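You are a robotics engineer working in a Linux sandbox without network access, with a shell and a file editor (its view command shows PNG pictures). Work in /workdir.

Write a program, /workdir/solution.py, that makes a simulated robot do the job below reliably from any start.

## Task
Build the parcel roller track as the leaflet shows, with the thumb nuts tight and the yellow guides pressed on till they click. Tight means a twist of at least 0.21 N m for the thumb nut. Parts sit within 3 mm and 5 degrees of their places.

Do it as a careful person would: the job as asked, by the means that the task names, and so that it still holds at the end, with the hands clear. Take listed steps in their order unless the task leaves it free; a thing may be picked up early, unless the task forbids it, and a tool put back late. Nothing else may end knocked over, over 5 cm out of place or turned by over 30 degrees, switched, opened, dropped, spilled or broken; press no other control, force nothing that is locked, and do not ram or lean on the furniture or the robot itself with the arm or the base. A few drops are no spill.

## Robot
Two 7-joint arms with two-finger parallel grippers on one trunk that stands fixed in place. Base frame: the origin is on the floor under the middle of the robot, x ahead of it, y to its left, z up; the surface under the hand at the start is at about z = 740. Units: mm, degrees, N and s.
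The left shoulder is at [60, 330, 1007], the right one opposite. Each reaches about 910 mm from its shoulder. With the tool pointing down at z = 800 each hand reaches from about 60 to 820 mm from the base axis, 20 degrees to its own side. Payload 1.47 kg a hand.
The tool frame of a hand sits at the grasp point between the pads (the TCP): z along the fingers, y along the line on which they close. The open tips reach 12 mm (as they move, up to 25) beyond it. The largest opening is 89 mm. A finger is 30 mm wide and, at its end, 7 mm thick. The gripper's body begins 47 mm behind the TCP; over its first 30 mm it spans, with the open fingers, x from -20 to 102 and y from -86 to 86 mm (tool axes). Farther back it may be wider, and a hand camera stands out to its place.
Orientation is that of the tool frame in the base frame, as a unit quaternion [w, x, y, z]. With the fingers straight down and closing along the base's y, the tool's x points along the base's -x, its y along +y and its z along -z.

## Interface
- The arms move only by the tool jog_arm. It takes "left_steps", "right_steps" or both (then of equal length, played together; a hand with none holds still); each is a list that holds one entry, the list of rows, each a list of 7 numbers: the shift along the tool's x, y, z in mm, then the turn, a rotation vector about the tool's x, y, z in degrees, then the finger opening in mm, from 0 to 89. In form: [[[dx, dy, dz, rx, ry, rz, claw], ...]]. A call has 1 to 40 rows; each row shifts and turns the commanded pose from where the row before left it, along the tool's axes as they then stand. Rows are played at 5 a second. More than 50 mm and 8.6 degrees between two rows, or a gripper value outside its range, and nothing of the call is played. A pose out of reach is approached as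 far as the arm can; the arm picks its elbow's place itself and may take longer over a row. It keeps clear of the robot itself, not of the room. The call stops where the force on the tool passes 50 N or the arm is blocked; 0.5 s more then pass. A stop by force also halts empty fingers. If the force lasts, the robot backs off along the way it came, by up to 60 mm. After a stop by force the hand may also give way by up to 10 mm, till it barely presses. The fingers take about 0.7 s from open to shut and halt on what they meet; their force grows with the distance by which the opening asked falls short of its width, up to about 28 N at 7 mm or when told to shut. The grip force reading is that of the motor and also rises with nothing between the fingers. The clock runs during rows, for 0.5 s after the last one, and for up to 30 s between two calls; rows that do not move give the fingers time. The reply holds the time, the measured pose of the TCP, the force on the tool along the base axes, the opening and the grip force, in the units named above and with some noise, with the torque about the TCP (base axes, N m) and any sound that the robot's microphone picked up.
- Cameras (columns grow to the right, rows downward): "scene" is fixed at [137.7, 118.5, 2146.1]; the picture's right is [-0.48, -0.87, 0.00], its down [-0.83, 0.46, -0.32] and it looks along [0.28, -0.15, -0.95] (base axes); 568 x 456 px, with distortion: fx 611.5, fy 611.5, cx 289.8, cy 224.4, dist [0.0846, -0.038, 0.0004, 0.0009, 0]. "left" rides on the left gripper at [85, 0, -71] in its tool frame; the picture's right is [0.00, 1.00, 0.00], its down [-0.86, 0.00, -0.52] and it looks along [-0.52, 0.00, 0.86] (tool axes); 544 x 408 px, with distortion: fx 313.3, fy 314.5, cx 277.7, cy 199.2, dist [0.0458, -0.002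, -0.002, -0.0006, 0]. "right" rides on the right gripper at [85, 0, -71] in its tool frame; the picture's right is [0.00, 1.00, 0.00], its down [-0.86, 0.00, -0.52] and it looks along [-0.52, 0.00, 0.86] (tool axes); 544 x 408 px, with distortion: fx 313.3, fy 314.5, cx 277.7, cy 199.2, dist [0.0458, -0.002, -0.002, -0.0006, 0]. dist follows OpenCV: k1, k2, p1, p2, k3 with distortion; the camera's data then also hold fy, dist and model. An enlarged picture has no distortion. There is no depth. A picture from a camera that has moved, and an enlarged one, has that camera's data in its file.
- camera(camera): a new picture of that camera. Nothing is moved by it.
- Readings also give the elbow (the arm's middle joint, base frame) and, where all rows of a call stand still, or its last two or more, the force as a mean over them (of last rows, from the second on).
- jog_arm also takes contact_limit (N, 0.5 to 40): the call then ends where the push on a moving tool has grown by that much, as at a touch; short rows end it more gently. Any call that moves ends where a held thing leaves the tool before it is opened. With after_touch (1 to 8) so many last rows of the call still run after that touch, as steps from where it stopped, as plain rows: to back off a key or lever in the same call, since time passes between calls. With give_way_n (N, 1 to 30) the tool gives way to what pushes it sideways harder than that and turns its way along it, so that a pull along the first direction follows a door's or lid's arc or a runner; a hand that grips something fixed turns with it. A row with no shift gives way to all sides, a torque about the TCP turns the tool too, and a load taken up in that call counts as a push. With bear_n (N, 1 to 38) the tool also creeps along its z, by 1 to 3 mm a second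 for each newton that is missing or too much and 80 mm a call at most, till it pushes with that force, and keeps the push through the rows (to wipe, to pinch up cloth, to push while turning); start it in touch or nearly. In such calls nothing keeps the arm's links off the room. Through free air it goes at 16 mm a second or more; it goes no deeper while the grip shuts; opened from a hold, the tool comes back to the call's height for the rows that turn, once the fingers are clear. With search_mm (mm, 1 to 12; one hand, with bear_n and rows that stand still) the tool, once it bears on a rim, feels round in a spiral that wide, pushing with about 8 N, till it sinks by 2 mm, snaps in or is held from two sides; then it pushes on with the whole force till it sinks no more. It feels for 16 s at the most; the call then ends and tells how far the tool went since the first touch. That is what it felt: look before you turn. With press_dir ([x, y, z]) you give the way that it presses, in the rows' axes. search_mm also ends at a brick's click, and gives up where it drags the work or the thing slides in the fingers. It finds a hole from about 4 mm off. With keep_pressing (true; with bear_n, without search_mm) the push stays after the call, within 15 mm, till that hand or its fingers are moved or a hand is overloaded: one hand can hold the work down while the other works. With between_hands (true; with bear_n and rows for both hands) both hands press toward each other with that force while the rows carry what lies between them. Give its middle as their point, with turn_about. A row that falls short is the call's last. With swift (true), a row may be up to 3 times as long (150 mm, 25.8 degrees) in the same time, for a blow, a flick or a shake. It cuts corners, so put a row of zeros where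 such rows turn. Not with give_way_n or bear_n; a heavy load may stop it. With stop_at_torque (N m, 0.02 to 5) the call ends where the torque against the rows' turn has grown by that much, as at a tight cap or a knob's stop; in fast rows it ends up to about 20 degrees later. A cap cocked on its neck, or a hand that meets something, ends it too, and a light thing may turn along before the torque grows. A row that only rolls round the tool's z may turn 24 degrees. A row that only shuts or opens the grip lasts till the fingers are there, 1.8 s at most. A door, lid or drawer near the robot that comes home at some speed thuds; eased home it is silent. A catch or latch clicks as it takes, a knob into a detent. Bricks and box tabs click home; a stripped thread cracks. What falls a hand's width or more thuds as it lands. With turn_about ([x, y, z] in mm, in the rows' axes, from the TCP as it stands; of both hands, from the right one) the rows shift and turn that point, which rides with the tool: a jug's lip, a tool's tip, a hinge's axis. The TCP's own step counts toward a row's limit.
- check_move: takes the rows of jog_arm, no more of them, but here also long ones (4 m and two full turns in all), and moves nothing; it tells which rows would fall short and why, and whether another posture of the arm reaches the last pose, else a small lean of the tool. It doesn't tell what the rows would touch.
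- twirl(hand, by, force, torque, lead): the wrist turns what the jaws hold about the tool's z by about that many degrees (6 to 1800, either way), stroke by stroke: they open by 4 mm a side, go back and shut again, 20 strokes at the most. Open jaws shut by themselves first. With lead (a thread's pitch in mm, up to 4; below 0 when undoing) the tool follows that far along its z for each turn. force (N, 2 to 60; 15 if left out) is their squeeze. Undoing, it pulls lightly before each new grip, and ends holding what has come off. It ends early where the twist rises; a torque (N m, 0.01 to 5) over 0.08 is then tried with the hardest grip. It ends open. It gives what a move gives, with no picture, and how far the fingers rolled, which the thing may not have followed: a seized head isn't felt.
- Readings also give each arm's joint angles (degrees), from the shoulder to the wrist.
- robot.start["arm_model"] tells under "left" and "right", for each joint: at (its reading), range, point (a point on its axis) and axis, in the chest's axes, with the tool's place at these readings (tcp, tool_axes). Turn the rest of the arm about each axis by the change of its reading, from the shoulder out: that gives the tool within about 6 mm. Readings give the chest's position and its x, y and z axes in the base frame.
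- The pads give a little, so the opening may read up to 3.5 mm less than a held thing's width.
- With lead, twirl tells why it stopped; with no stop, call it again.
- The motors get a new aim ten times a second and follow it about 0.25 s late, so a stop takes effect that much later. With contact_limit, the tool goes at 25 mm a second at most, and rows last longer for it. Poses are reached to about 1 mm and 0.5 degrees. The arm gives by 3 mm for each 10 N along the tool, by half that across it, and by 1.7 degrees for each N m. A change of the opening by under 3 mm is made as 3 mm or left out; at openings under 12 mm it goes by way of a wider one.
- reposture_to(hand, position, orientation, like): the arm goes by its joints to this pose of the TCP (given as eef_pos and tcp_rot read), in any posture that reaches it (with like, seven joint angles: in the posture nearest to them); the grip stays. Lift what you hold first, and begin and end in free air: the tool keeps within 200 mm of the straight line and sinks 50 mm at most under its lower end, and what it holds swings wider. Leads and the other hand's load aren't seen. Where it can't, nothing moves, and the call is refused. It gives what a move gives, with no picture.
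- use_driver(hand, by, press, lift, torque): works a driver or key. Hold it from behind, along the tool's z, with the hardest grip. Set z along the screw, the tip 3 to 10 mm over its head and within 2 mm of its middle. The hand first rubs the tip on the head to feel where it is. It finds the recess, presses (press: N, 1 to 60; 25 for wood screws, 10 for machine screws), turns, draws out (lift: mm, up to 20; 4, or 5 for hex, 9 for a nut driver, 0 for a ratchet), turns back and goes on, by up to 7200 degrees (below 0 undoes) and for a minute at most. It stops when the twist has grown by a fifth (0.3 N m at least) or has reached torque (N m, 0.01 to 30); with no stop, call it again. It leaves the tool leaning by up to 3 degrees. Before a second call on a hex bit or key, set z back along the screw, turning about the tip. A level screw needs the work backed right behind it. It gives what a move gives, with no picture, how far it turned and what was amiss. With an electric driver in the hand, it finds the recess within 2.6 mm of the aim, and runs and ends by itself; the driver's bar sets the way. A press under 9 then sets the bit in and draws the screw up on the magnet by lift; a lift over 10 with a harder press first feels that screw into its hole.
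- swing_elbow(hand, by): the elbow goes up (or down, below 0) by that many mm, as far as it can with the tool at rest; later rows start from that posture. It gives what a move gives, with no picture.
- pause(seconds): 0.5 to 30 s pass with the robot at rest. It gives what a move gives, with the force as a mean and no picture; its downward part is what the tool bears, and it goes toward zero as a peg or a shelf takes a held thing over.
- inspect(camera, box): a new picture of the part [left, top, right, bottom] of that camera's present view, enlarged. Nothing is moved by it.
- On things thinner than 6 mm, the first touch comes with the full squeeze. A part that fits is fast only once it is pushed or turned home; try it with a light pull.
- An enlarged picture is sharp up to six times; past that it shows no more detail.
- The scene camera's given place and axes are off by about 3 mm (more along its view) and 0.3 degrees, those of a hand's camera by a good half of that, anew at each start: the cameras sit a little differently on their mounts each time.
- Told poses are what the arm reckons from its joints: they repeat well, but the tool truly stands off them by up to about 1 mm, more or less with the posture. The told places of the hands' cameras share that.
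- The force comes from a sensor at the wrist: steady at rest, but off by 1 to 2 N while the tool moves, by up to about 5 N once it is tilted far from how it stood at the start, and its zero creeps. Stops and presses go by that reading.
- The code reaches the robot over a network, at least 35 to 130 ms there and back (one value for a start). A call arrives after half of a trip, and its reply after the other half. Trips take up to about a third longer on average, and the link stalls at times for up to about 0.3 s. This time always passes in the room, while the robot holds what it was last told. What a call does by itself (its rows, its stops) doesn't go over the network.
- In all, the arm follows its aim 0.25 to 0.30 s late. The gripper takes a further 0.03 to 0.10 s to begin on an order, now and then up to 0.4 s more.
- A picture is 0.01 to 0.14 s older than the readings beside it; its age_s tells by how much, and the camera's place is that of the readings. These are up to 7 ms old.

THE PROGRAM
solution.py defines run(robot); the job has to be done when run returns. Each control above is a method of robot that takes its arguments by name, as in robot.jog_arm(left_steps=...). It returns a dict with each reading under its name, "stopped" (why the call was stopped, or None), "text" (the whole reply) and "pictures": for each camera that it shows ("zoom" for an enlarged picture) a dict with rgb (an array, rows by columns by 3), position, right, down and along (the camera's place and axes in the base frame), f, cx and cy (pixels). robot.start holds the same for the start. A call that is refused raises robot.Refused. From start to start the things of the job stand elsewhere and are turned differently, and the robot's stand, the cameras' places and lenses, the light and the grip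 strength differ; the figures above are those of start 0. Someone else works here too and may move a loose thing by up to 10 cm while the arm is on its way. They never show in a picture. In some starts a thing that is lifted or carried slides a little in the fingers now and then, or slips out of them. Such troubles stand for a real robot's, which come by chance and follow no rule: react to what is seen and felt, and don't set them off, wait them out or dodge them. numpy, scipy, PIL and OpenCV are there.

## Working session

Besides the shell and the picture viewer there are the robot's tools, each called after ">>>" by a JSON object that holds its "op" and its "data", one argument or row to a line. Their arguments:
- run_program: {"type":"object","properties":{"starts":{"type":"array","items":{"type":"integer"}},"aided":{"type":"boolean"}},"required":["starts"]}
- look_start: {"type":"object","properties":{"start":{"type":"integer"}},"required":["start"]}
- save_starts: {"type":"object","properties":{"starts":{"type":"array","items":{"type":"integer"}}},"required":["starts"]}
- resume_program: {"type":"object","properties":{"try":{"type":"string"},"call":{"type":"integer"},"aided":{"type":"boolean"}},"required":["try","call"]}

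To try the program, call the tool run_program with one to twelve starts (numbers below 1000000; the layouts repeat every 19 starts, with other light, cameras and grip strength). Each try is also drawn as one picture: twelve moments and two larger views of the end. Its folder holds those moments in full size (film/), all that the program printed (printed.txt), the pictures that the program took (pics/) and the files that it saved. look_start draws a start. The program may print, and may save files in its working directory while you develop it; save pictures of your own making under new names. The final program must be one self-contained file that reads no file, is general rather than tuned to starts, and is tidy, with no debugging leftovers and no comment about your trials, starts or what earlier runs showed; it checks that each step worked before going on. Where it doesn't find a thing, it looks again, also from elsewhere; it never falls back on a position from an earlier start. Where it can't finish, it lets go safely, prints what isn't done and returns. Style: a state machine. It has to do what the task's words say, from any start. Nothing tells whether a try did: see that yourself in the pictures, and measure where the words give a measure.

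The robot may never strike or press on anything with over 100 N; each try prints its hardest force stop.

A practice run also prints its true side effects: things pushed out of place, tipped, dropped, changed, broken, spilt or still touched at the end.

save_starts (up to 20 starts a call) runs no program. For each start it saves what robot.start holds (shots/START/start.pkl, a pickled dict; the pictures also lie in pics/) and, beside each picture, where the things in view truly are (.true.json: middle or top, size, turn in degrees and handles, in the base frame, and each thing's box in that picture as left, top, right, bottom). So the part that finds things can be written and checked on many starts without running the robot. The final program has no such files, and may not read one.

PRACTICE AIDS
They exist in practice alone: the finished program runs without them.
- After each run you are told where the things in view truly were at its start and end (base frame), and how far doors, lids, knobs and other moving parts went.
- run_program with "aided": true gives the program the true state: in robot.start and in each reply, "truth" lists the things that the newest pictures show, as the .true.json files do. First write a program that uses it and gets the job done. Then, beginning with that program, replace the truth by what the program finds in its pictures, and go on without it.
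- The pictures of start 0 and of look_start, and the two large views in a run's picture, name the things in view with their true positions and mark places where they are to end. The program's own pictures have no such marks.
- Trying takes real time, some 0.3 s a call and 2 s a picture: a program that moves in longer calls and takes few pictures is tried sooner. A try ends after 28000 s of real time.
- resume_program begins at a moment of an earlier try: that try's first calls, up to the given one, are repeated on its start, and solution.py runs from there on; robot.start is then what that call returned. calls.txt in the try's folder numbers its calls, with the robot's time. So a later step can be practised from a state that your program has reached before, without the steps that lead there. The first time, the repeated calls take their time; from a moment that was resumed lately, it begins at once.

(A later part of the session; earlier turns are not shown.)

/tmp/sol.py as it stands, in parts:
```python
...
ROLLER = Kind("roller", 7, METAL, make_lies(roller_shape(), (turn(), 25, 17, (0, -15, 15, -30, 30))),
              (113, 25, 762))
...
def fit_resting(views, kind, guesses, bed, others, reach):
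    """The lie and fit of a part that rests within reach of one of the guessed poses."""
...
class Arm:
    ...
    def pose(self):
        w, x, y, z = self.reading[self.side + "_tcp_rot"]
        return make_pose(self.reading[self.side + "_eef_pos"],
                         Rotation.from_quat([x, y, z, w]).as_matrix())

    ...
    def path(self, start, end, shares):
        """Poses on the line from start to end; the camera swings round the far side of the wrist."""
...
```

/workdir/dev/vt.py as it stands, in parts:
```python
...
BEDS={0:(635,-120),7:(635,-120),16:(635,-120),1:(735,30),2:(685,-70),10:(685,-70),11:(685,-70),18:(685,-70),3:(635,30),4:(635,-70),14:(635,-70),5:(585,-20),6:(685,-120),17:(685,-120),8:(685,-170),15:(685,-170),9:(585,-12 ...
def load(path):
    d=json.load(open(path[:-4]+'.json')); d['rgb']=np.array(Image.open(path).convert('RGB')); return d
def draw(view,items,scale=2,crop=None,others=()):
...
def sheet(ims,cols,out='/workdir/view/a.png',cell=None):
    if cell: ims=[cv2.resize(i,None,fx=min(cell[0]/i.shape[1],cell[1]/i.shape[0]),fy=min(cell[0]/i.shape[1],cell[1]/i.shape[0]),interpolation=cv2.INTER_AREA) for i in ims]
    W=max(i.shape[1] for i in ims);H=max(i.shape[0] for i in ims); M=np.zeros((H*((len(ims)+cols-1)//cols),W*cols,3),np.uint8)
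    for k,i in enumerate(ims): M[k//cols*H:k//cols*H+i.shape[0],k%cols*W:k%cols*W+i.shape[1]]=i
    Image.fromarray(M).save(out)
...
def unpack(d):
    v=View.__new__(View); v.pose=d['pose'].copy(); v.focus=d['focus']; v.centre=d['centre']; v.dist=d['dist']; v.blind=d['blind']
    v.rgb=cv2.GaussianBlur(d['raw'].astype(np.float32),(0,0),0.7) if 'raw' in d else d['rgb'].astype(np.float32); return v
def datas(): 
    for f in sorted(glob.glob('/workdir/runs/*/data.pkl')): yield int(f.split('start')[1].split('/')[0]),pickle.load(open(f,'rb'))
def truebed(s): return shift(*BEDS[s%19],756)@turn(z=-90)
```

```bash
cd /workdir; cat dev/src/40_arm.py dev/vt.py dev/c1.py; cat /tmp/t4.py /tmp/t5.py
```

```text
# --------------------------------------------------------------------------------------------
# Arms
# --------------------------------------------------------------------------------------------

DOWN = turn(x=180)
WIDE_OPEN = 89.0
ARM_STRETCH, WRIST_OFFSET, WRIST_TO_TCP, ROLL_LIMIT = 640.0, 76.0, 247.0, 150.0
GIVE_ALONG, GIVE_ACROSS = 0.3, 0.15     # mm per N
PARK_JOINTS = [-30, -10, 0, 130, 0, 60, 0]


class Trouble(Exception):
    """A step did not work; the job has to look at the table again."""


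def tool_pose(position, heading, lean=0.0):
    """Fingers down and the camera toward heading; lean tips the fingers toward the camera's side."""
    return shift(*position) @ turn(z=heading) @ DOWN @ turn(y=lean)


def raised(pose, by):
    return shift(z=by) @ pose


class Arm:
    """One arm with its gripper and camera. aim is the pose last commanded."""

    def __init__(self, robot, side):
        self.robot, self.side, self.reading = robot, side, robot.start
        chest = make_pose(robot.start["chest position"], np.transpose(robot.start["chest axes"]))
        self.shoulder = place(chest, robot.start["arm_model"][side]["point"][0])
        outward = math.copysign(1.0, self.shoulder[1])
        self.park_pose = tool_pose(self.shoulder + (200, 190 * outward, -7), 30 * outward)
        self.aim, self.opening = self.pose, self.width
        self.mount_fix = np.eye(4)
        self.lens = self.view_of(robot.start["pictures"][side])

    @property
    def pose(self):
        w, x, y, z = self.reading[self.side + "_tcp_rot"]
        return make_pose(self.reading[self.side + "_eef_pos"],
                         Rotation.from_quat([x, y, z, w]).as_matrix())

    @property
    def width(self):
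        return float(self.reading[self.side + "_width"])

    @property
    def force(self):
        return np.array(self.reading[self.side + "_contact_force"], float)

    @property
    def torque(self):
        return np.array(self.reading[self.side + "_wrist_torque"], float)

    @property
    def parked(self):
        return apart(self.aim, self.park_pose) < 20

    def azimuth(self, point):
        return heading_of(point - self.shoulder)

    def slack(self, tool):
        """By how many mm the pose lies within reach; below 0 it does not."""
        wrist = tool[:3, 3] - WRIST_TO_TCP * tool[:3, 2] - self.shoulder
        x, y, z = wrist @ tool[:3, :3]
        if abs(math.degrees(math.atan2(y, x))) > ROLL_LIMIT:
            return -100.0
        return ARM_STRETCH - math.hypot(z, math.hypot(x, y) - WRIST_OFFSET)

    def path(self, start, end, shares):
        """Poses on the line from start to end; the camera swings round the far side of the wrist."""
        ends = []
        for pose in (start, end):
            axis = np.cross((0, 0, -1), pose[:3, 2])
            angle = math.degrees(math.atan2(np.linalg.norm(axis), -pose[2, 2]))
            tilt = axis * angle / max(np.linalg.norm(axis), 1e-12)
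            outward = self.azimuth(pose[:3, 3])
            heading = outward + wrap(heading_of((turn(*-tilt) @ pose)[:3, 0]) - outward)
            ends.append(np.r_[pose[:3, 3], tilt, heading])
        return [twist(mix[:6]) @ turn(z=mix[6]) @ DOWN
                for mix in (ends[0] + share * (ends[1] - ends[0]) for share in shares)]

    def eased(self, start, end, step):
        """One pose per row, at most step apart, that starts and ends gently."""
        coarse = self.path(start, end, np.linspace(0, 1, 9))
        swing = sum(np.linalg.norm(untwist(invert(a) @ b)[3:]) for a, b in zip(coarse, coarse[1:]))
        needed = max(apart(start, end) / step, swing / 7.8)
        for count in itertools.count(1):
            rank = np.arange(1, count + 1)
            sizes = np.minimum(0.4 * np.minimum(rank, rank[::-1]), 1.0)
            if sizes.sum() >= needed:
                return self.path(start, end, sizes.cumsum() / sizes.sum())

    def rows_to(self, poses, opening=None):
        """The rows that lead through the poses; they become the aim."""
        self.opening = self.opening if opening is None else float(opening)
        rows = []
        for pose in poses:
            rows.append([*untwist(invert(self.aim) @ pose).round(5).tolist(), self.opening])
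            self.aim = pose
        return rows

    def play(self, rows, **options):
        """Plays the rows. Returns whether a touch that was asked for ended them."""
        for first in range(0, len(rows), 40):
            steps = {self.side + "_steps": [rows[first:first + 40]]}
            self.reading = self.robot.jog_arm(**steps, **options)
            why = self.reading["stopped"]
            if why and options and "as was asked" in why:
                return True
            if why:
                self.aim = self.pose
                raise Trouble(f"the {self.side} arm stopped: {why}")
        return False

    def move(self, *stations, opening=None, step=45.0):
        """Goes through free air by way of the stations, and comes to rest at the last."""
        rows = []
        for station in stations:
            rows += self.rows_to(self.eased(self.aim, station, step), opening)
        self.play(rows + self.rows_to([self.aim]))
        miss = untwist(invert(self.aim) @ self.pose)
        if np.linalg.norm(miss[:3]) > 6 or np.linalg.norm(miss[3:]) > 3:
            self.aim = self.pose
            raise Trouble(f"the {self.side} arm fell short")
        self.aim = self.aim @ twist(miss * (1.0 if np.linalg.norm(miss[:3]) > 1.8 else 0.2))

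    def feel(self, offset, limit, step=3.0):
        """Shifts the tool by offset until something pushes back. Returns whether it did."""
        start, offset = self.aim, np.asarray(offset, float)
        count = math.ceil(np.linalg.norm(offset) / step)
        rows = self.rows_to([shift(*offset * k / count) @ start for k in range(1, count + 1)])
        touched = self.play(rows, contact_limit=limit)
        if touched:
            gone = (self.pose[:3, 3] - start[:3, 3]) @ offset / (offset @ offset)
            self.aim = shift(*offset * gone) @ start
        return touched

    def nudge(self, pose):
        """One short step, in touch with something, and a rest to read the force."""
        self.play(self.rows_to([pose] * 4))

    def set_fingers(self, opening):
        self.play(self.rows_to([self.aim] * 2, opening))

    def reposture(self, pose):
        x, y, z, w = Rotation.from_matrix(pose[:3, :3]).as_quat().tolist()
        self.reading = self.robot.reposture_to(hand=self.side, position=pose[:3, 3].tolist(),
                                               orientation=[w, x, y, z], like=PARK_JOINTS)
        self.aim = pose if apart(pose, self.pose) < 3 else self.pose

    def view_of(self, picture):
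        """The picture as a view, with the camera's mount corrected and the fingers masked."""
        view = View(picture)
        view.pose = view.pose @ self.mount_fix
        for corners in finger_blocks(self.width):
            uv = view.pixel(place(self.pose, corners)).round().astype(np.int32)
            cv2.fillConvexPoly(view.blind, cv2.convexHull(uv), 1)
        view.blind = cv2.dilate(view.blind, np.ones((9, 9)))
        return view

    def look(self):
        return self.view_of(self.robot.camera(camera=self.side)["pictures"][self.side])

    def calibrate(self, view):
        """Finds how the camera truly sits from the wide open fingers. Returns whether it did."""
        view.blind[:] = 0
        nominal = self.pose @ CAMERA_TILT
        rough = search(view, OPEN_FINGER_TIPS, nominal, (6, 6, 6, 0, 0, 0))
        fit = refine([view], OPEN_FINGER_TIPS, rough, (4, 4, 4, 0.05, 0.05, 0.2), prior=nominal)
        if fit.match > 0.7:
            self.mount_fix = self.mount_fix @ invert(view.pose) @ nominal @ invert(fit.pose) @ view.pose
        return fit.match > 0.7

    def viewpoints(self, corners, heading):
        """Tool poses from which the camera sees all the corners, each with its cost; best first."""
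        centre, found = corners.mean(axis=0), []
        outward = self.azimuth(centre)
        for way, lean, distance in itertools.product(
                {heading, outward, *(heading + 45 * k for k in range(-4, 4))},
                (0, 15, 30, 45), (170, 210, 250, 300, 360)):
            tool = tool_pose((0, 0, 0), way, lean)
            camera = tool @ CAMERA_IN_TOOL
            ray = camera[:3, :3] @ (0, -0.1, 1)
            tool[:3, 3] = centre - distance * ray - camera[:3, 3]
            self.lens.pose = tool @ CAMERA_IN_TOOL
            if (tool[2, 3] > 850 and self.slack(tool) > 3
                    and self.lens.shows(self.lens.pixel(corners), 14).all()):
                found.append((distance / 100 + abs(wrap(way - heading)) / 45 + abs(lean - 10) / 25, tool))
        return sorted(found, key=lambda entry: entry[0])


def scene_view(robot):
    """The scene camera's whole picture, put together from enlarged parts."""
    whole = robot.camera(camera="scene")["pictures"]["scene"]
    height, width = whole["rgb"].shape[:2]
    boxes = [[round(left * width), round(top * height),
              round((left + 0.375) * width), round((top + 0.375) * height)]
             for left, top in itertools.product((0.0, 0.3125, 0.625), repeat=2)]
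    return stitch(whole, [robot.inspect(camera="scene", box=box)["pictures"]["zoom"] for box in boxes])
# helpers for looking at fits while developing
import sys,glob,json,pickle,os
src=''.join(open(f).read()+'\n\n' for f in sorted(glob.glob('/workdir/dev/src/*.py')))
open('/tmp/sol.py','w').write(src); sys.path.insert(0,'/tmp')
from sol import *
from PIL import Image
np.set_printoptions(suppress=True,precision=2,linewidth=200)
BEDS={0:(635,-120),7:(635,-120),16:(635,-120),1:(735,30),2:(685,-70),10:(685,-70),11:(685,-70),18:(685,-70),3:(635,30),4:(635,-70),14:(635,-70),5:(585,-20),6:(685,-120),17:(685,-120),8:(685,-170),15:(685,-170),9:(585,-120),12:(635,-20),13:(685,-20)}
def load(path):
    d=json.load(open(path[:-4]+'.json')); d['rgb']=np.array(Image.open(path).convert('RGB')); return d
def draw(view,items,scale=2,crop=None,others=()):
    im=cv2.resize((255*(view.rgb/255)**0.7).astype(np.uint8),None,fx=scale,fy=scale,interpolation=cv2.INTER_CUBIC)
    im[cv2.resize(view.blind,im.shape[1::-1],interpolation=cv2.INTER_NEAREST)>0,2]=120
    allp=[]
    for shape,pose in items:
        o=view.outline(shape,pose,others)
        if not len(o.points): continue
        uv=o.pixels(pose); r=o.response(uv[:,None])[:,0]; allp.append(uv)
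        for p,q in zip(uv,r):
            cv2.circle(im,tuple(int(v) for v in ((p+.5)*scale-.5)*16),12,(int(255*(1-q)),int(255*q),0),-1,cv2.LINE_AA,4)
    if crop and allp:
        a=np.vstack(allp); lo=np.maximum((a.min(0)-crop)*scale,0).astype(int); hi=((a.max(0)+crop)*scale).astype(int); im=im[lo[1]:hi[1],lo[0]:hi[0]]
    return im
def sheet(ims,cols,out='/workdir/view/a.png',cell=None):
    if cell: ims=[cv2.resize(i,None,fx=min(cell[0]/i.shape[1],cell[1]/i.shape[0]),fy=min(cell[0]/i.shape[1],cell[1]/i.shape[0]),interpolation=cv2.INTER_AREA) for i in ims]
    W=max(i.shape[1] for i in ims);H=max(i.shape[0] for i in ims); M=np.zeros((H*((len(ims)+cols-1)//cols),W*cols,3),np.uint8)
    for k,i in enumerate(ims): M[k//cols*H:k//cols*H+i.shape[0],k%cols*W:k%cols*W+i.shape[1]]=i
    Image.fromarray(M).save(out)
def show(p): return np.r_[p[:3,3],Rotation.from_matrix(p[:3,:3]).as_euler('xyz',degrees=True)]
def unpack(d):
    v=View.__new__(View); v.pose=d['pose'].copy(); v.focus=d['focus']; v.centre=d['centre']; v.dist=d['dist']; v.blind=d['blind']
    v.rgb=cv2.GaussianBlur(d['raw'].astype(np.float32),(0,0),0.7) if 'raw' in d else d['rgb'].astype(np.float32); return v
def datas(): 
    for f in sorted(glob.glob('/workdir/runs/*/data.pkl')): yield int(f.split('start')[1].split('/')[0]),pickle.load(open(f,'rb'))
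def truebed(s): return shift(*BEDS[s%19],756)@turn(z=-90)
import pickle
def run(robot):
    arms={s:Arm(robot,s) for s in ('left','right')}; out={'views':[]}
    for a in arms.values(): a.reposture(a.park_pose)
    v=scene_view(robot); truth=robot.camera(camera='scene')['truth']
    def pack(v,**k): return dict(pose=v.pose,focus=v.focus,centre=v.centre,dist=v.dist,rgb=v.rgb.round().astype(np.uint8),blind=v.blind,**k)
    out['scene']=pack(v); out['truth']=truth
    bed=find_bed(v).pose; out['bed']=bed
    def snap(a,tag,**k):
        r=robot.camera(camera=a.side); p=r['pictures'][a.side]; w=a.view_of(p); d=pack(w,tag=tag,side=a.side,tool=a.pose,aim=a.aim,truth=r['truth'],**k); d['raw']=p['rgb']; out['views'].append(d)
    for a in arms.values():
        vp=a.viewpoints(place(bed,BED.box),0)
        a.move(vp[0][1]); print(a.calibrate(a.look()),untwist(a.mount_fix).round(2)); snap(a,'bed')
        n={}
        for t in sorted(truth,key=lambda t:t['centre'][1]*(-1 if a.side=='left' else 1)):
            if (t['centre'][1]>bed[1,3]+50)!=(a.side=='left'): continue
            n[t['name']]=n.get(t['name'],0)+1
            if 'roller' in t['name'] and n[t['name']] not in (1,5,7): continue
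            k=[k for k in KINDS if k.name in t['name']][0]
            yaw=t['yaw']+(90 if k in (ROLLER,STOP) else 0); yaw=0 if k is NUT else wrap(yaw,180)
            P=shift(*t['centre'])@turn(z=yaw)
            vp=a.viewpoints(place(P,k.lies[0].shape.box),yaw)
            if not vp: print('no view',t['name']); continue
            a.move(vp[0][1]); snap(a,k.name,guess=P)
            if k in (GUIDE,NUT):
                h=tool_pose(P[:3,3]+(0,0,k.lies[0].shape.high[2]+55),yaw)
                if a.slack(h)>0: a.move(h,opening=40); snap(a,k.name+' hover',guess=P); a.opening=89.
        a.move(raised(a.aim,60),a.park_pose)
    pickle.dump(out,open('data.pkl','wb'))
import sys; sys.path.insert(0,'/workdir/dev')
from vt import *
import time
NM={'rail':'notched rail','thumb nut':'thumb nut','roller':'steel roller','side guide':'side guide','end stop':'end stop'}
for s in (6,11,4):
    d=pickle.load(open(f'runs/013_start{s}/scene.pkl','rb')); t=time.time()
    v=stitch(d[0]['pictures']['scene'],[r['pictures']['zoom'] for r in d[1:]])
    B=find_bed(v); print(s,show(B.pose),B.match,time.time()-t)
    v.pose=shift(*BEDS[s],756)@turn(z=-90)@invert(B.pose)@v.pose; bed=shift(*BEDS[s],756)@turn(z=-90)
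    items=[(BED,bed)]
    for k in KINDS:
        t=time.time(); C=bar_candidates(v,k.paint,k.bar,bed,TABLE_IN_BED,k.count+3); t1=time.time()-t
        tr=np.array([x['centre'] for x in d[0]['truth'] if x['name']==NM[k.name]]); o=[]
        for c in C:
            lie,F=fit_resting([v],k,[c],bed,[],12); e=tr-F.pose[:3,3]; e=e[np.linalg.norm(e,axis=1).argmin()]
            o.append(f"[{np.linalg.norm((tr-c[:3,3])[:,:2],axis=1).min():.0f} L{k.lies.index(lie)} m{F.match:.2f} n{F.amount:.0f} e{e[0]:.0f},{e[1]:.0f},{e[2]:.0f}]")
            if F.match>.3: items.append((lie.shape,F.pose))
        print(' ',k.name,f'{t1:.1f} {time.time()-t:.1f}',*o)
    if s==11: sheet([draw(v,items,1.5,20)],1)
import sys; sys.path.insert(0,'/workdir/dev')
from vt import *
ims=[]
for s,D in datas():
    bed=truebed(s); o=[]
    for d in D['views']:
        v=unpack(d)
        if d['tag']=='bed':
            F=refine([v],BED,search(v,BED,bed,(8,8,0,0,0,2)),(9,9,3,.3,.3,2)); print(s,d['side'],'bed',untwist(invert(bed)@F.pose),round(F.match,2)); continue
        k=[k for k in KINDS if k.name in d['tag']][0]
        if 'hover' in d['tag']: 
            if k is GUIDE and s in (4,11): ims.append(draw(v,[],1))
            continue
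        lie,F=fit_resting([v],k,[d['guess']],bed,[],12)
        o.append(f"{k.name[-4:]} L{k.lies.index(lie)} m{F.match:.2f} {(F.pose[:3,3]-d['guess'][:3,3]).round(1)}")
        if k is GUIDE and s in (4,11): ims.append(draw(v,[(lie.shape,F.pose)],2,15))
    print(*o,sep=' | ')
sheet(ims,4,cell=(450,600))
```

```bash
cd /workdir; ls start0/pics shots/4 shots/4/pics runs/016_start4 runs/006_start0/pics | head -80; cat shots/4/pics/*scene.true.json | head -c 2500; python /tmp/t5.py
```

```text
runs/006_start0/pics:
000_left.json
000_left.png
000_right.json
000_right.png
000_scene.json
000_scene.png
003_right.json
003_right.png
005_zoom.json
005_zoom.png
006_zoom.json
006_zoom.png
007_zoom.json
007_zoom.png
008_zoom.json
008_zoom.png
010_right.json
010_right.png
011_zoom.json
011_zoom.png
012_zoom.json
012_zoom.png
013_zoom.json
013_zoom.png
016_right.json
016_right.png
017_zoom.json
017_zoom.png
018_zoom.json
018_zoom.png
019_zoom.json
019_zoom.png
021_right.json
021_right.png
022_zoom.json
022_zoom.png
023_zoom.json
023_zoom.png
024_zoom.json
024_zoom.png
026_right.json
026_right.png
027_zoom.json
027_zoom.png
029_zoom.json
029_zoom.png
031_right.json
031_right.png
032_zoom.json
032_zoom.png
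035_right.json
035_right.png
036_zoom.json
036_zoom.png
038_right.json
038_right.png
039_zoom.json
039_zoom.png
042_right.json
042_right.png
043_zoom.json
043_zoom.png
047_left.json
047_left.png
048_zoom.json
048_zoom.png
049_zoom.json
049_zoom.png
050_zoom.json
050_zoom.png
052_left.json
052_left.png
053_zoom.json
053_zoom.png

runs/016_start4:
calls.txt
data.pkl
film
{"time_s": 0.0, "things": [{"name": "notched rail", "centre": [585.0, -305.0, 766.0], "size": [332.0, 26.0, 34.0], "yaw": 0.0, "tilt": 0, "foot_top_z": [749.0, 783.0], "box": [310, 91, 379, 169]}, {"name": "notched rail", "centre": [659.0, -372.0, 766.0], "size": [332.0, 26.0, 34.0], "yaw": 2.0, "tilt": 0, "foot_top_z": [749.0, 783.0], "box": [310, 55, 397, 139]}, {"name": "steel roller", "centre": [673.0, 170.0, 761.0], "size": [25.0, 25.0, 142.0], "yaw": -90.0, "tilt": 90, "foot_top_z": [747.0, 776.0], "box": [166, 212, 205, 259]}, {"name": "steel roller", "centre": [497.0, 170.0, 761.0], "size": [25.0, 25.0, 142.0], "yaw": -90.0, "tilt": 90, "foot_top_z": [747.0, 776.0], "box": [212, 268, 248, 305]}, {"name": "steel roller", "centre": [673.0, 228.0, 761.0], "size": [25.0, 25.0, 142.0], "yaw": -90.0, "tilt": 90, "foot_top_z": [747.0, 776.0], "box": [147, 228, 186, 274]}, {"name": "steel roller", "centre": [497.0, 228.0, 761.0], "size": [25.0, 25.0, 142.0], "yaw": -90.0, "tilt": 90, "foot_top_z": [747.0, 776.0], "box": [193, 284, 219, 308]}, {"name": "steel roller", "centre": [673.0, 286.0, 761.0], "size": [25.0, 25.0, 142.0], "yaw": -90.0, "tilt": 90, "foot_top_z": [747.0, 776.0], "box": [127, 243, 166, 290]}, {"name": "steel roller", "centre": [497.0, 286.0, 761.0], "size": [25.0, 25.0, 142.0], "yaw": -90.0, "tilt": 90, "foot_top_z": [747.0, 776.0], "box": [173, 300, 188, 316]}, {"name": "steel roller",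 "centre": [673.0, 344.0, 761.0], "size": [25.0, 25.0, 142.0], "yaw": -90.0, "tilt": 90, "foot_top_z": [747.0, 776.0], "box": [107, 259, 146, 307]}, {"name": "end stop", "centre": [470.0, -210.0, 780.0], "size": [12.0, 50.0, 62.0], "yaw": -90.0, "tilt": 0, "foot_top_z": [749.0, 811.0], "box": [351, 183, 366, 201]}, {"name": "side guide", "centre": [585.0, -425.0, 759.0], "size": [256.0, 14.0, 21.0], "yaw": 0.0, "tilt": 0, "foot_top_z": [749.0, 770.0], "box": [357, 71, 406, 125]}, {"name": "side guide", "centre": [566.0, -543.0, 747.0], "size": [256.0, 14.0, 21.0], "yaw": 3.0, "tilt": 90, "foot_top_z": [740.0, 754.0], "box": [392, 52, 454, 103]}, {"name": "thumb nut", "centre": [513.0, 119.0, 767.0], "size": [31.0, 31.0, 37.0], "yaw": 65.0, "tilt": 0, "foot_top_z": [749.0, 786.0], "box": [237, 265, 251, 279]}, {"name": "thumb nut", "centre": [407.0, 1.0, 767.0], "size": [31.0, 31.0, 37.0], "yaw": 70.0, "tilt": 0, "foot_top_z": [749.0, 786.0], "box": [305, 266, 319, 280]}, {"name": "thumb nut", "centre": [426.0, -71.0, 767.0], "size": [31.0, 31.0, 37.0], "y1 left bed [ 0.22 -0.66 -0.58 -0.06 -0.13  0.05] 0.8
1 right bed [ 0.41  0.13 -0.58  0.06 -0.2   0.08] 0.78
ller L0 m0.62 [-0.7 -0.1 -2.3] | ller L0 m0.61 [-0.8  0.1 -2.5] | ller L0 m0.56 [-1.4  4.4  0.2] | uide L1 m0.48 [ 2.6 -6.5 -3.2] | uide L1 m0.51 [ 3.  -6.3 -3.1] | rail L0 m0.66 [ 0.  -0.  -0.7] | rail L0 m0.67 [-0.   0.2 -0.8] | stop L0 m0.69 [-0.5  0.  -0.8] |  nut L0 m0.85 [-0.3 -0.3  0.9] |  nut L0 m0.42 [ 0.7 -0.1  1.2] |  nut L0 m0.65 [ 1.  -0.2  1.3] |  nut L0 m0.53 [ 0.9 -0.   1.5]
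11 left bed [ 0.48 -0.66  0.4   0.08  0.02  0.02] 0.8
11 right bed [-0.58 -0.75 -1.19 -0.06  0.07 -0.13] 0.78
ller L0 m0.59 [-0.7  0.4 -1.9] |  nut L0 m0.72 [0.  0.1 1.2] | ller L0 m0.52 [-1.3  5.  -0.1] | ller L0 m0.63 [-0.6  0.5 -2.2] |  nut L0 m0.64 [0.4 0.8 1.8] |  nut L0 m0.73 [0.9 0.7 2.5] | uide L0 m0.63 [-0.2 -1.2 -1.7] | uide L0 m0.63 [-0.9  0.7 -1.8] | rail L0 m0.70 [-0.   1.  -1.3] | rail L0 m0.71 [ 0.1  1.3 -1.2] |  nut L0 m0.70 [0.5 0.2 0.8] | stop L0 m0.74 [-0.5  0.  -1.5]
14 left bed [ 0.1  -0.52 -0.52  0.04 -0.05  0.04] 0.68
14 right bed [-0.24 -0.6  -1.   -0.    0.01  0.03] 0.72
ller L0 m0.55 [-0.7  0.2 -1.8] | ller L0 m0.46 [-1.4  4.3 -0.7] | ller L0 m0.57 [-0.7 -0.2 -2.2] |  nut L0 m0.46 [ 0.7 -0.2  1.5] | uide L0 m0.56 [-10.2   3.3 -10.4] | uide L1 m0.52 [ 1.6 -5.1 -3.2] | rail L0 m0.71 [-1.3 -0.4 -1.2] | rail L0 m0.66 [-1.3  0.3 -1.2] | stop L0 m0.66 [-0.4 -0.1 -0.7] |  nut L0 m0.69 [0.5 0.2 0.7] |  nut L0 m0.63 [ 0.8 -0.3  0.9] |  nut L0 m0.66 [ 0.6 -0.4  0.8]
4 left bed [ 0.18 -0.22 -0.99  0.04  0.03 -0.08] 0.7
4 right bed [ 0.42 -0.55 -1.02 -0.03 -0.06 -0.02] 0.73
ller L0 m0.52 [-0.8  4.  -0.6] | ller L0 m0.63 [-0.8 -0.1 -3.2] | ller L0 m0.57 [-0.8 -0.5 -0.2] |  nut L0 m0.53 [ 0.  -0.1  1.5] |  nut L0 m0.51 [-0.2 -0.7  1.3] | uide L1 m0.62 [ 0.  -0.9 -3.5] | uide L1 m0.50 [ 1.6 -6.3 -3.1] | rail L0 m0.71 [-0.4  0.3 -1.3] | rail L0 m0.65 [-0.1  0.  -1.4] | stop L0 m0.73 [-0.4 -0.1 -1.5] |  nut L0 m0.71 [1.3 0.2 1.9] |  nut L0 m0.70 [ 0.4 -0.5  0.6]
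```

View /workdir/start0/pics/000_scene.png

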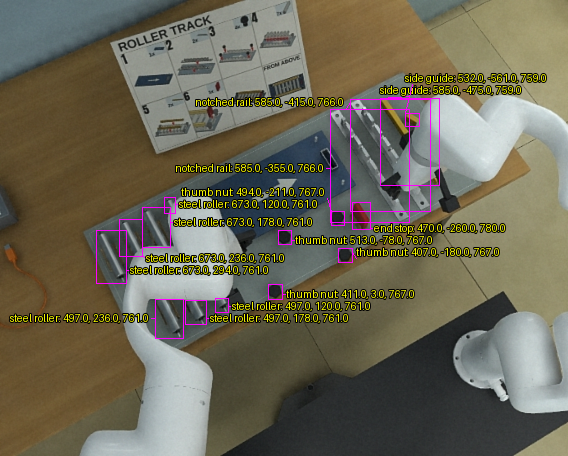

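```bash
cd /workdir; python - <<'P'
import json,glob,sys
sys.path.insert(0,'dev')
from vt import BEDS
for s in range(19):
    T={}
    for ss in (s,s+19):
      for f in glob.glob(f'shots/{ss}/pics/*.true.json'):
        for t in json.load(open(f))['things']:
            T[(t['name'],tuple(round(c/8) for c in t['centre']))]=t
      break
    o=f"{s} bed{BEDS[s]}"
    for nm in ('notched rail','side guide','end stop','thumb nut'):
        o+=' '+nm.split()[1]+':'+' '.join(f"({t['centre'][0]:.0f},{t['centre'][1]:.0f}"+(f",{t['yaw']:.0f}" if 'nut' not in nm else '')+(f",T{t['tilt']}" if t['tilt'] else '')+')' for t in T.values() if t['name']==nm)
    R=[t for t in T.values() if 'roller' in t['name']]
    o+=f" rol{len(R)} x{min(t['centre'][0] for t in R):.0f}-{max(t['centre'][0] for t in R):.0f} y{min(t['centre'][1] for t in R):.0f}..{max(t['centre'][1] for t in R):.0f}"
    print(o)
P
```

```text
0 bed(635, -120) rail:(585,-355,0) (585,-415,0) guide:(585,-475,0) (532,-561,-154) stop:(470,-260,-90) nut:(513,-78) (407,-180) (411,3) (494,-211) rol7 x497-673 y120..294
1 bed(735, 30) rail:(685,-205,0) (685,-265,0) guide:(685,-325,0) (782,-353,180) stop:(570,-110,-90) nut:(586,34) (496,-87) (528,48) (510,-17) rol7 x597-773 y270..444
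2 bed(685, -70) rail:(635,-305,0) (635,-365,0) guide:(570,-414,-178) (613,-518,28) stop:(520,-210,-90) nut:(559,65) (464,-117) (489,-60) (544,-117) rol7 x547-723 y170..344
3 bed(635, 30) rail:(585,-205,0) (585,-265,0) guide:(585,-325,0) (518,-408,-6) stop:(470,-110,-90) nut:(467,207) (517,205) (408,26) (437,150) rol7 x497-673 y270..444
4 bed(635, -70) rail:(585,-305,0) (659,-372,2) guide:(585,-425,0) (566,-543,3,T90) stop:(470,-210,-90) nut:(513,119) (407,1) (426,-71) (503,-63) rol7 x497-673 y170..344
5 bed(585, -20) rail:(535,-255,0) (535,-315,0) guide:(535,-375,0) (622,-476,-15,T11) stop:(420,-160,-90) nut:(416,163) (404,99) (360,-168) (397,-7) rol7 x447-623 y220..394
6 bed(685, -120) rail:(635,-355,0) (635,-415,0) guide:(635,-475,0) (576,-556,172) stop:(520,-260,-90) nut:(601,301) (471,-209) (461,65) (527,-113) rol7 x547-723 y120..294
7 bed(635, -120) rail:(585,-355,0) (585,-415,0) guide:(585,-475,0) (585,-527,0) stop:(470,-260,-90) nut:(511,51) (467,-109) (450,-184) (751,-177) rol7 x497-673 y120..294
8 bed(685, -170) rail:(626,-388,-178) (635,-465,0) guide:(624,-619,173) (635,-577,0) stop:(520,-310,-90) nut:(614,277) (457,2) (557,-21) (557,-251) rol7 x547-723 y70..244
9 bed(585, -120) rail:(535,-355,0) (535,-415,0) guide:(535,-475,0) (571,-531,6) stop:(420,-260,-90) nut:(357,17) (710,31) (386,-307) (360,-178) rol7 x447-623 y120..294
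10 bed(685, -70) rail:(635,-305,0) (635,-365,0) guide:(635,-425,0) (635,-477,0) stop:(520,-210,-90) nut:(803,-9) (486,45) (478,-71) (461,-173) rol7 x547-723 y170..344
11 bed(685, -70) rail:(635,-305,0) (635,-365,0) guide:(709,-456,-170) (705,-560,171,T180) stop:(520,-210,-90) nut:(546,341) (520,2) (494,50) (569,-252) rol7 x547-723 y170..344
12 bed(635, -20) rail:(585,-255,0) (585,-315,0) guide:(585,-375,0) (664,-441,-3) stop:(470,-160,-90) nut:(421,41) (437,-90) (415,-31) (408,-180) rol7 x497-673 y220..394
13 bed(685, -20) rail:(635,-255,0) (635,-315,0) guide:(635,-375,0) (617,-458,165) stop:(520,-160,-90) nut:(465,7) (542,62) (471,-48) (473,139) rol7 x547-723 y220..394
14 bed(635, -70) rail:(585,-305,0) (585,-365,0) guide:(585,-425,0) (499,-527,150,T7) stop:(470,-210,-90) nut:(419,-81) (506,-87) (408,-14) (518,-34) rol7 x497-673 y170..344
15 bed(685, -170) rail:(635,-405,0) (635,-465,0) guide:(635,-525,0) (657,-635,-143,T5) stop:(520,-310,-90) nut:(468,-180) (559,-36) (553,-182) (486,13) rol7 x547-723 y70..244
16 bed(635, -120) rail:(583,-566,179) (638,-416,-176) guide:(585,-475,0) (585,-527,0) stop:(470,-260,-90) nut:(411,60) (480,-328) (407,-156) (414,-58) rol7 x497-673 y120..294
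17 bed(685, -120) rail:(635,-355,0) (635,-415,0) guide:(635,-475,0) (617,-557,3) stop:(520,-260,-90) nut:(544,-178) (535,-91) (470,-199) (461,-86) rol7 x547-723 y120..294
18 bed(685, -70) rail:(635,-305,0) (635,-365,0) guide:(635,-425,0) (648,-509,170) stop:(520,-210,-90) nut:(552,-74) (478,-252) (446,-203) (500,22) rol7 x547-723 y170..344
```

View /workdir/view/a.png

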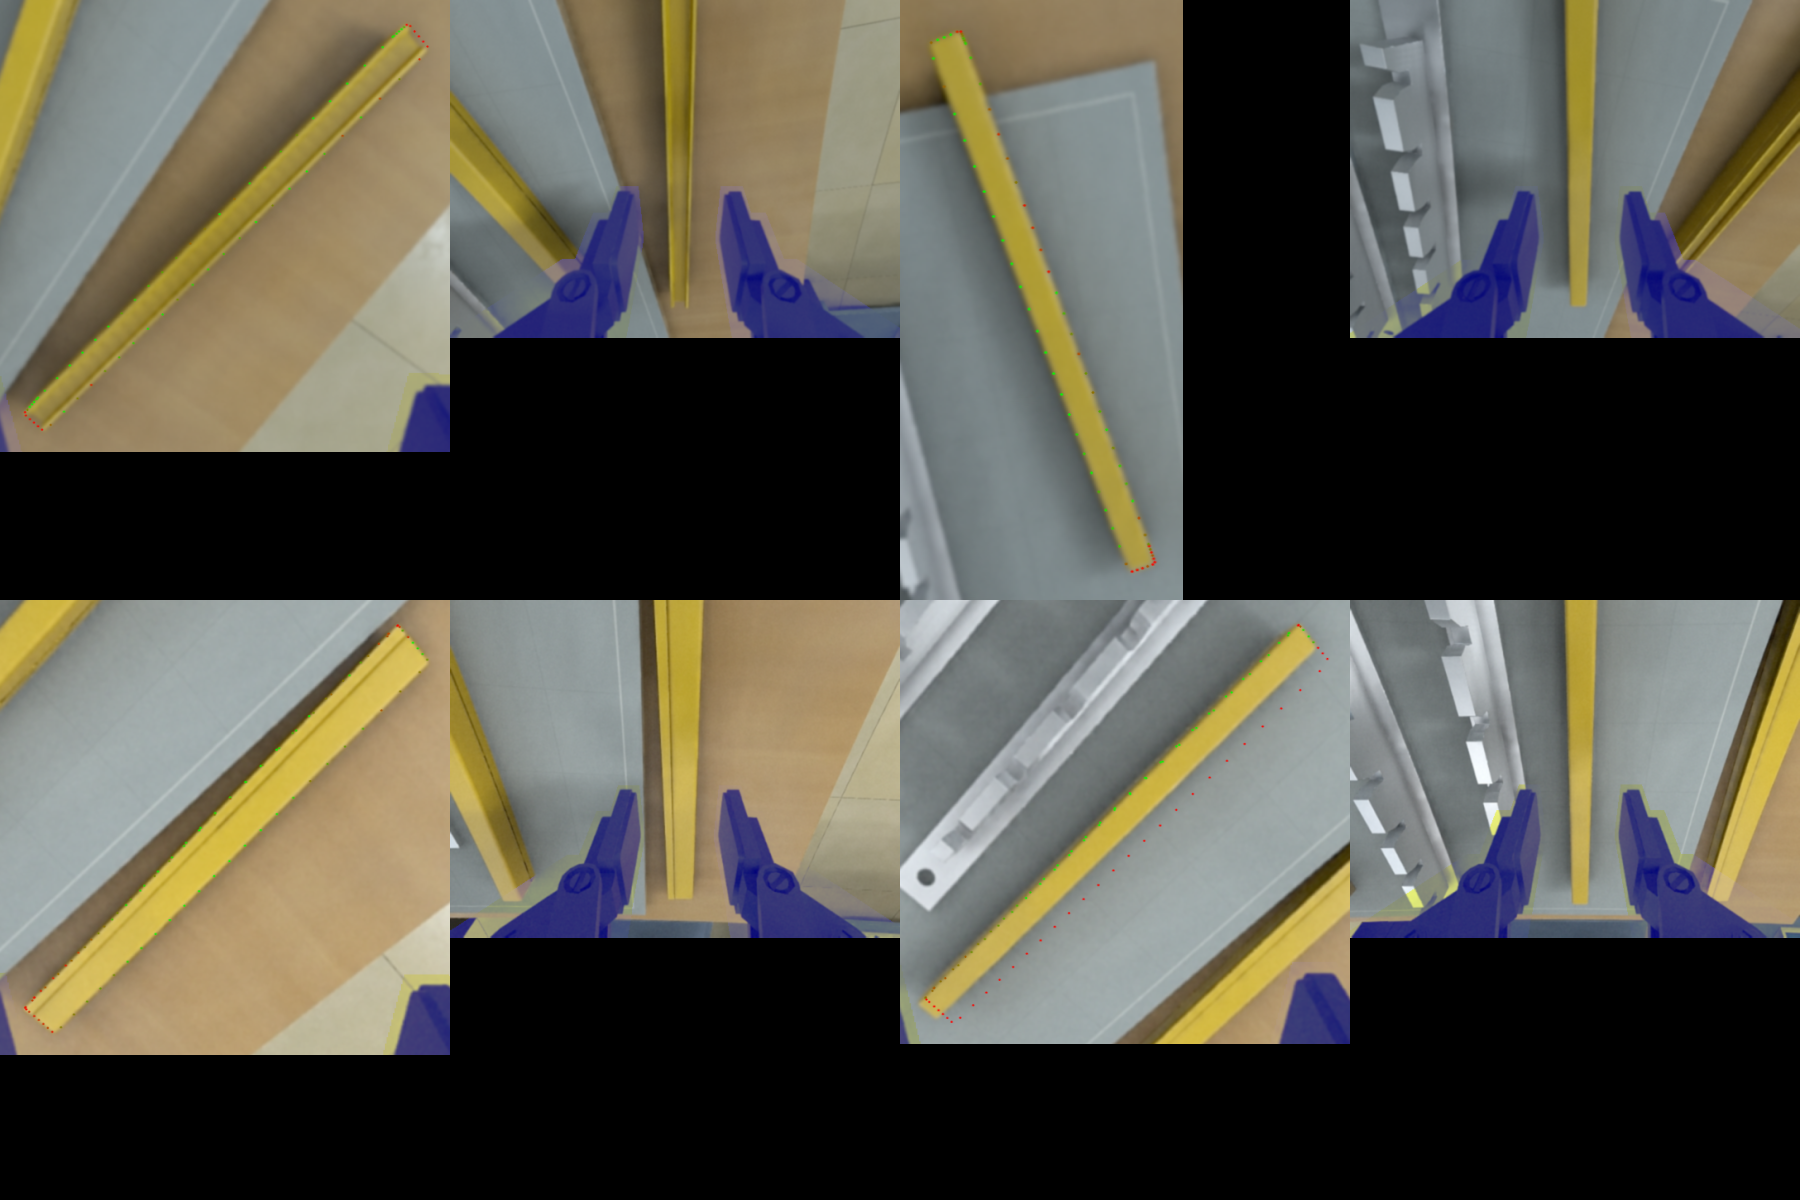

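```bash
cd /workdir; cat > /tmp/t6.py <<'P'
import sys; sys.path.insert(0,'/workdir/dev')
from vt import *
ims=[]
for s,D in datas():
    bed=truebed(s)
    for d in D['views']:
        if d['tag']!='roller': continue
        v=unpack(d); k=ROLLER
        lie,F=fit_resting([v],k,[d['guess']],bed,[],12)
        print(s,F.match,(F.pose[:3,3]-d['guess'][:3,3]).round(1))
        ims.append(draw(v,[(lie.shape,F.pose)],2,15))
sheet(ims,6,cell=(300,500))
P
python /tmp/t6.py
```

```text
1 0.6233831746506301 [-0.7 -0.1 -2.3]
1 0.6135101469385462 [-0.8  0.1 -2.5]
1 0.5563278253420636 [-1.4  4.4  0.2]
11 0.5926291100505955 [-0.7  0.4 -1.9]
11 0.5197163306436541 [-1.3  5.  -0.1]
11 0.6315009468735259 [-0.6  0.5 -2.2]
14 0.5509936628401264 [-0.7  0.2 -1.8]
14 0.4577945508396605 [-1.4  4.3 -0.7]
14 0.5731664185109132 [-0.7 -0.2 -2.2]
4 0.5161240970594853 [-0.8  4.  -0.6]
4 0.6342301334291176 [-0.8 -0.1 -3.2]
4 0.5729237094334589 [-0.8 -0.5 -0.2]
```

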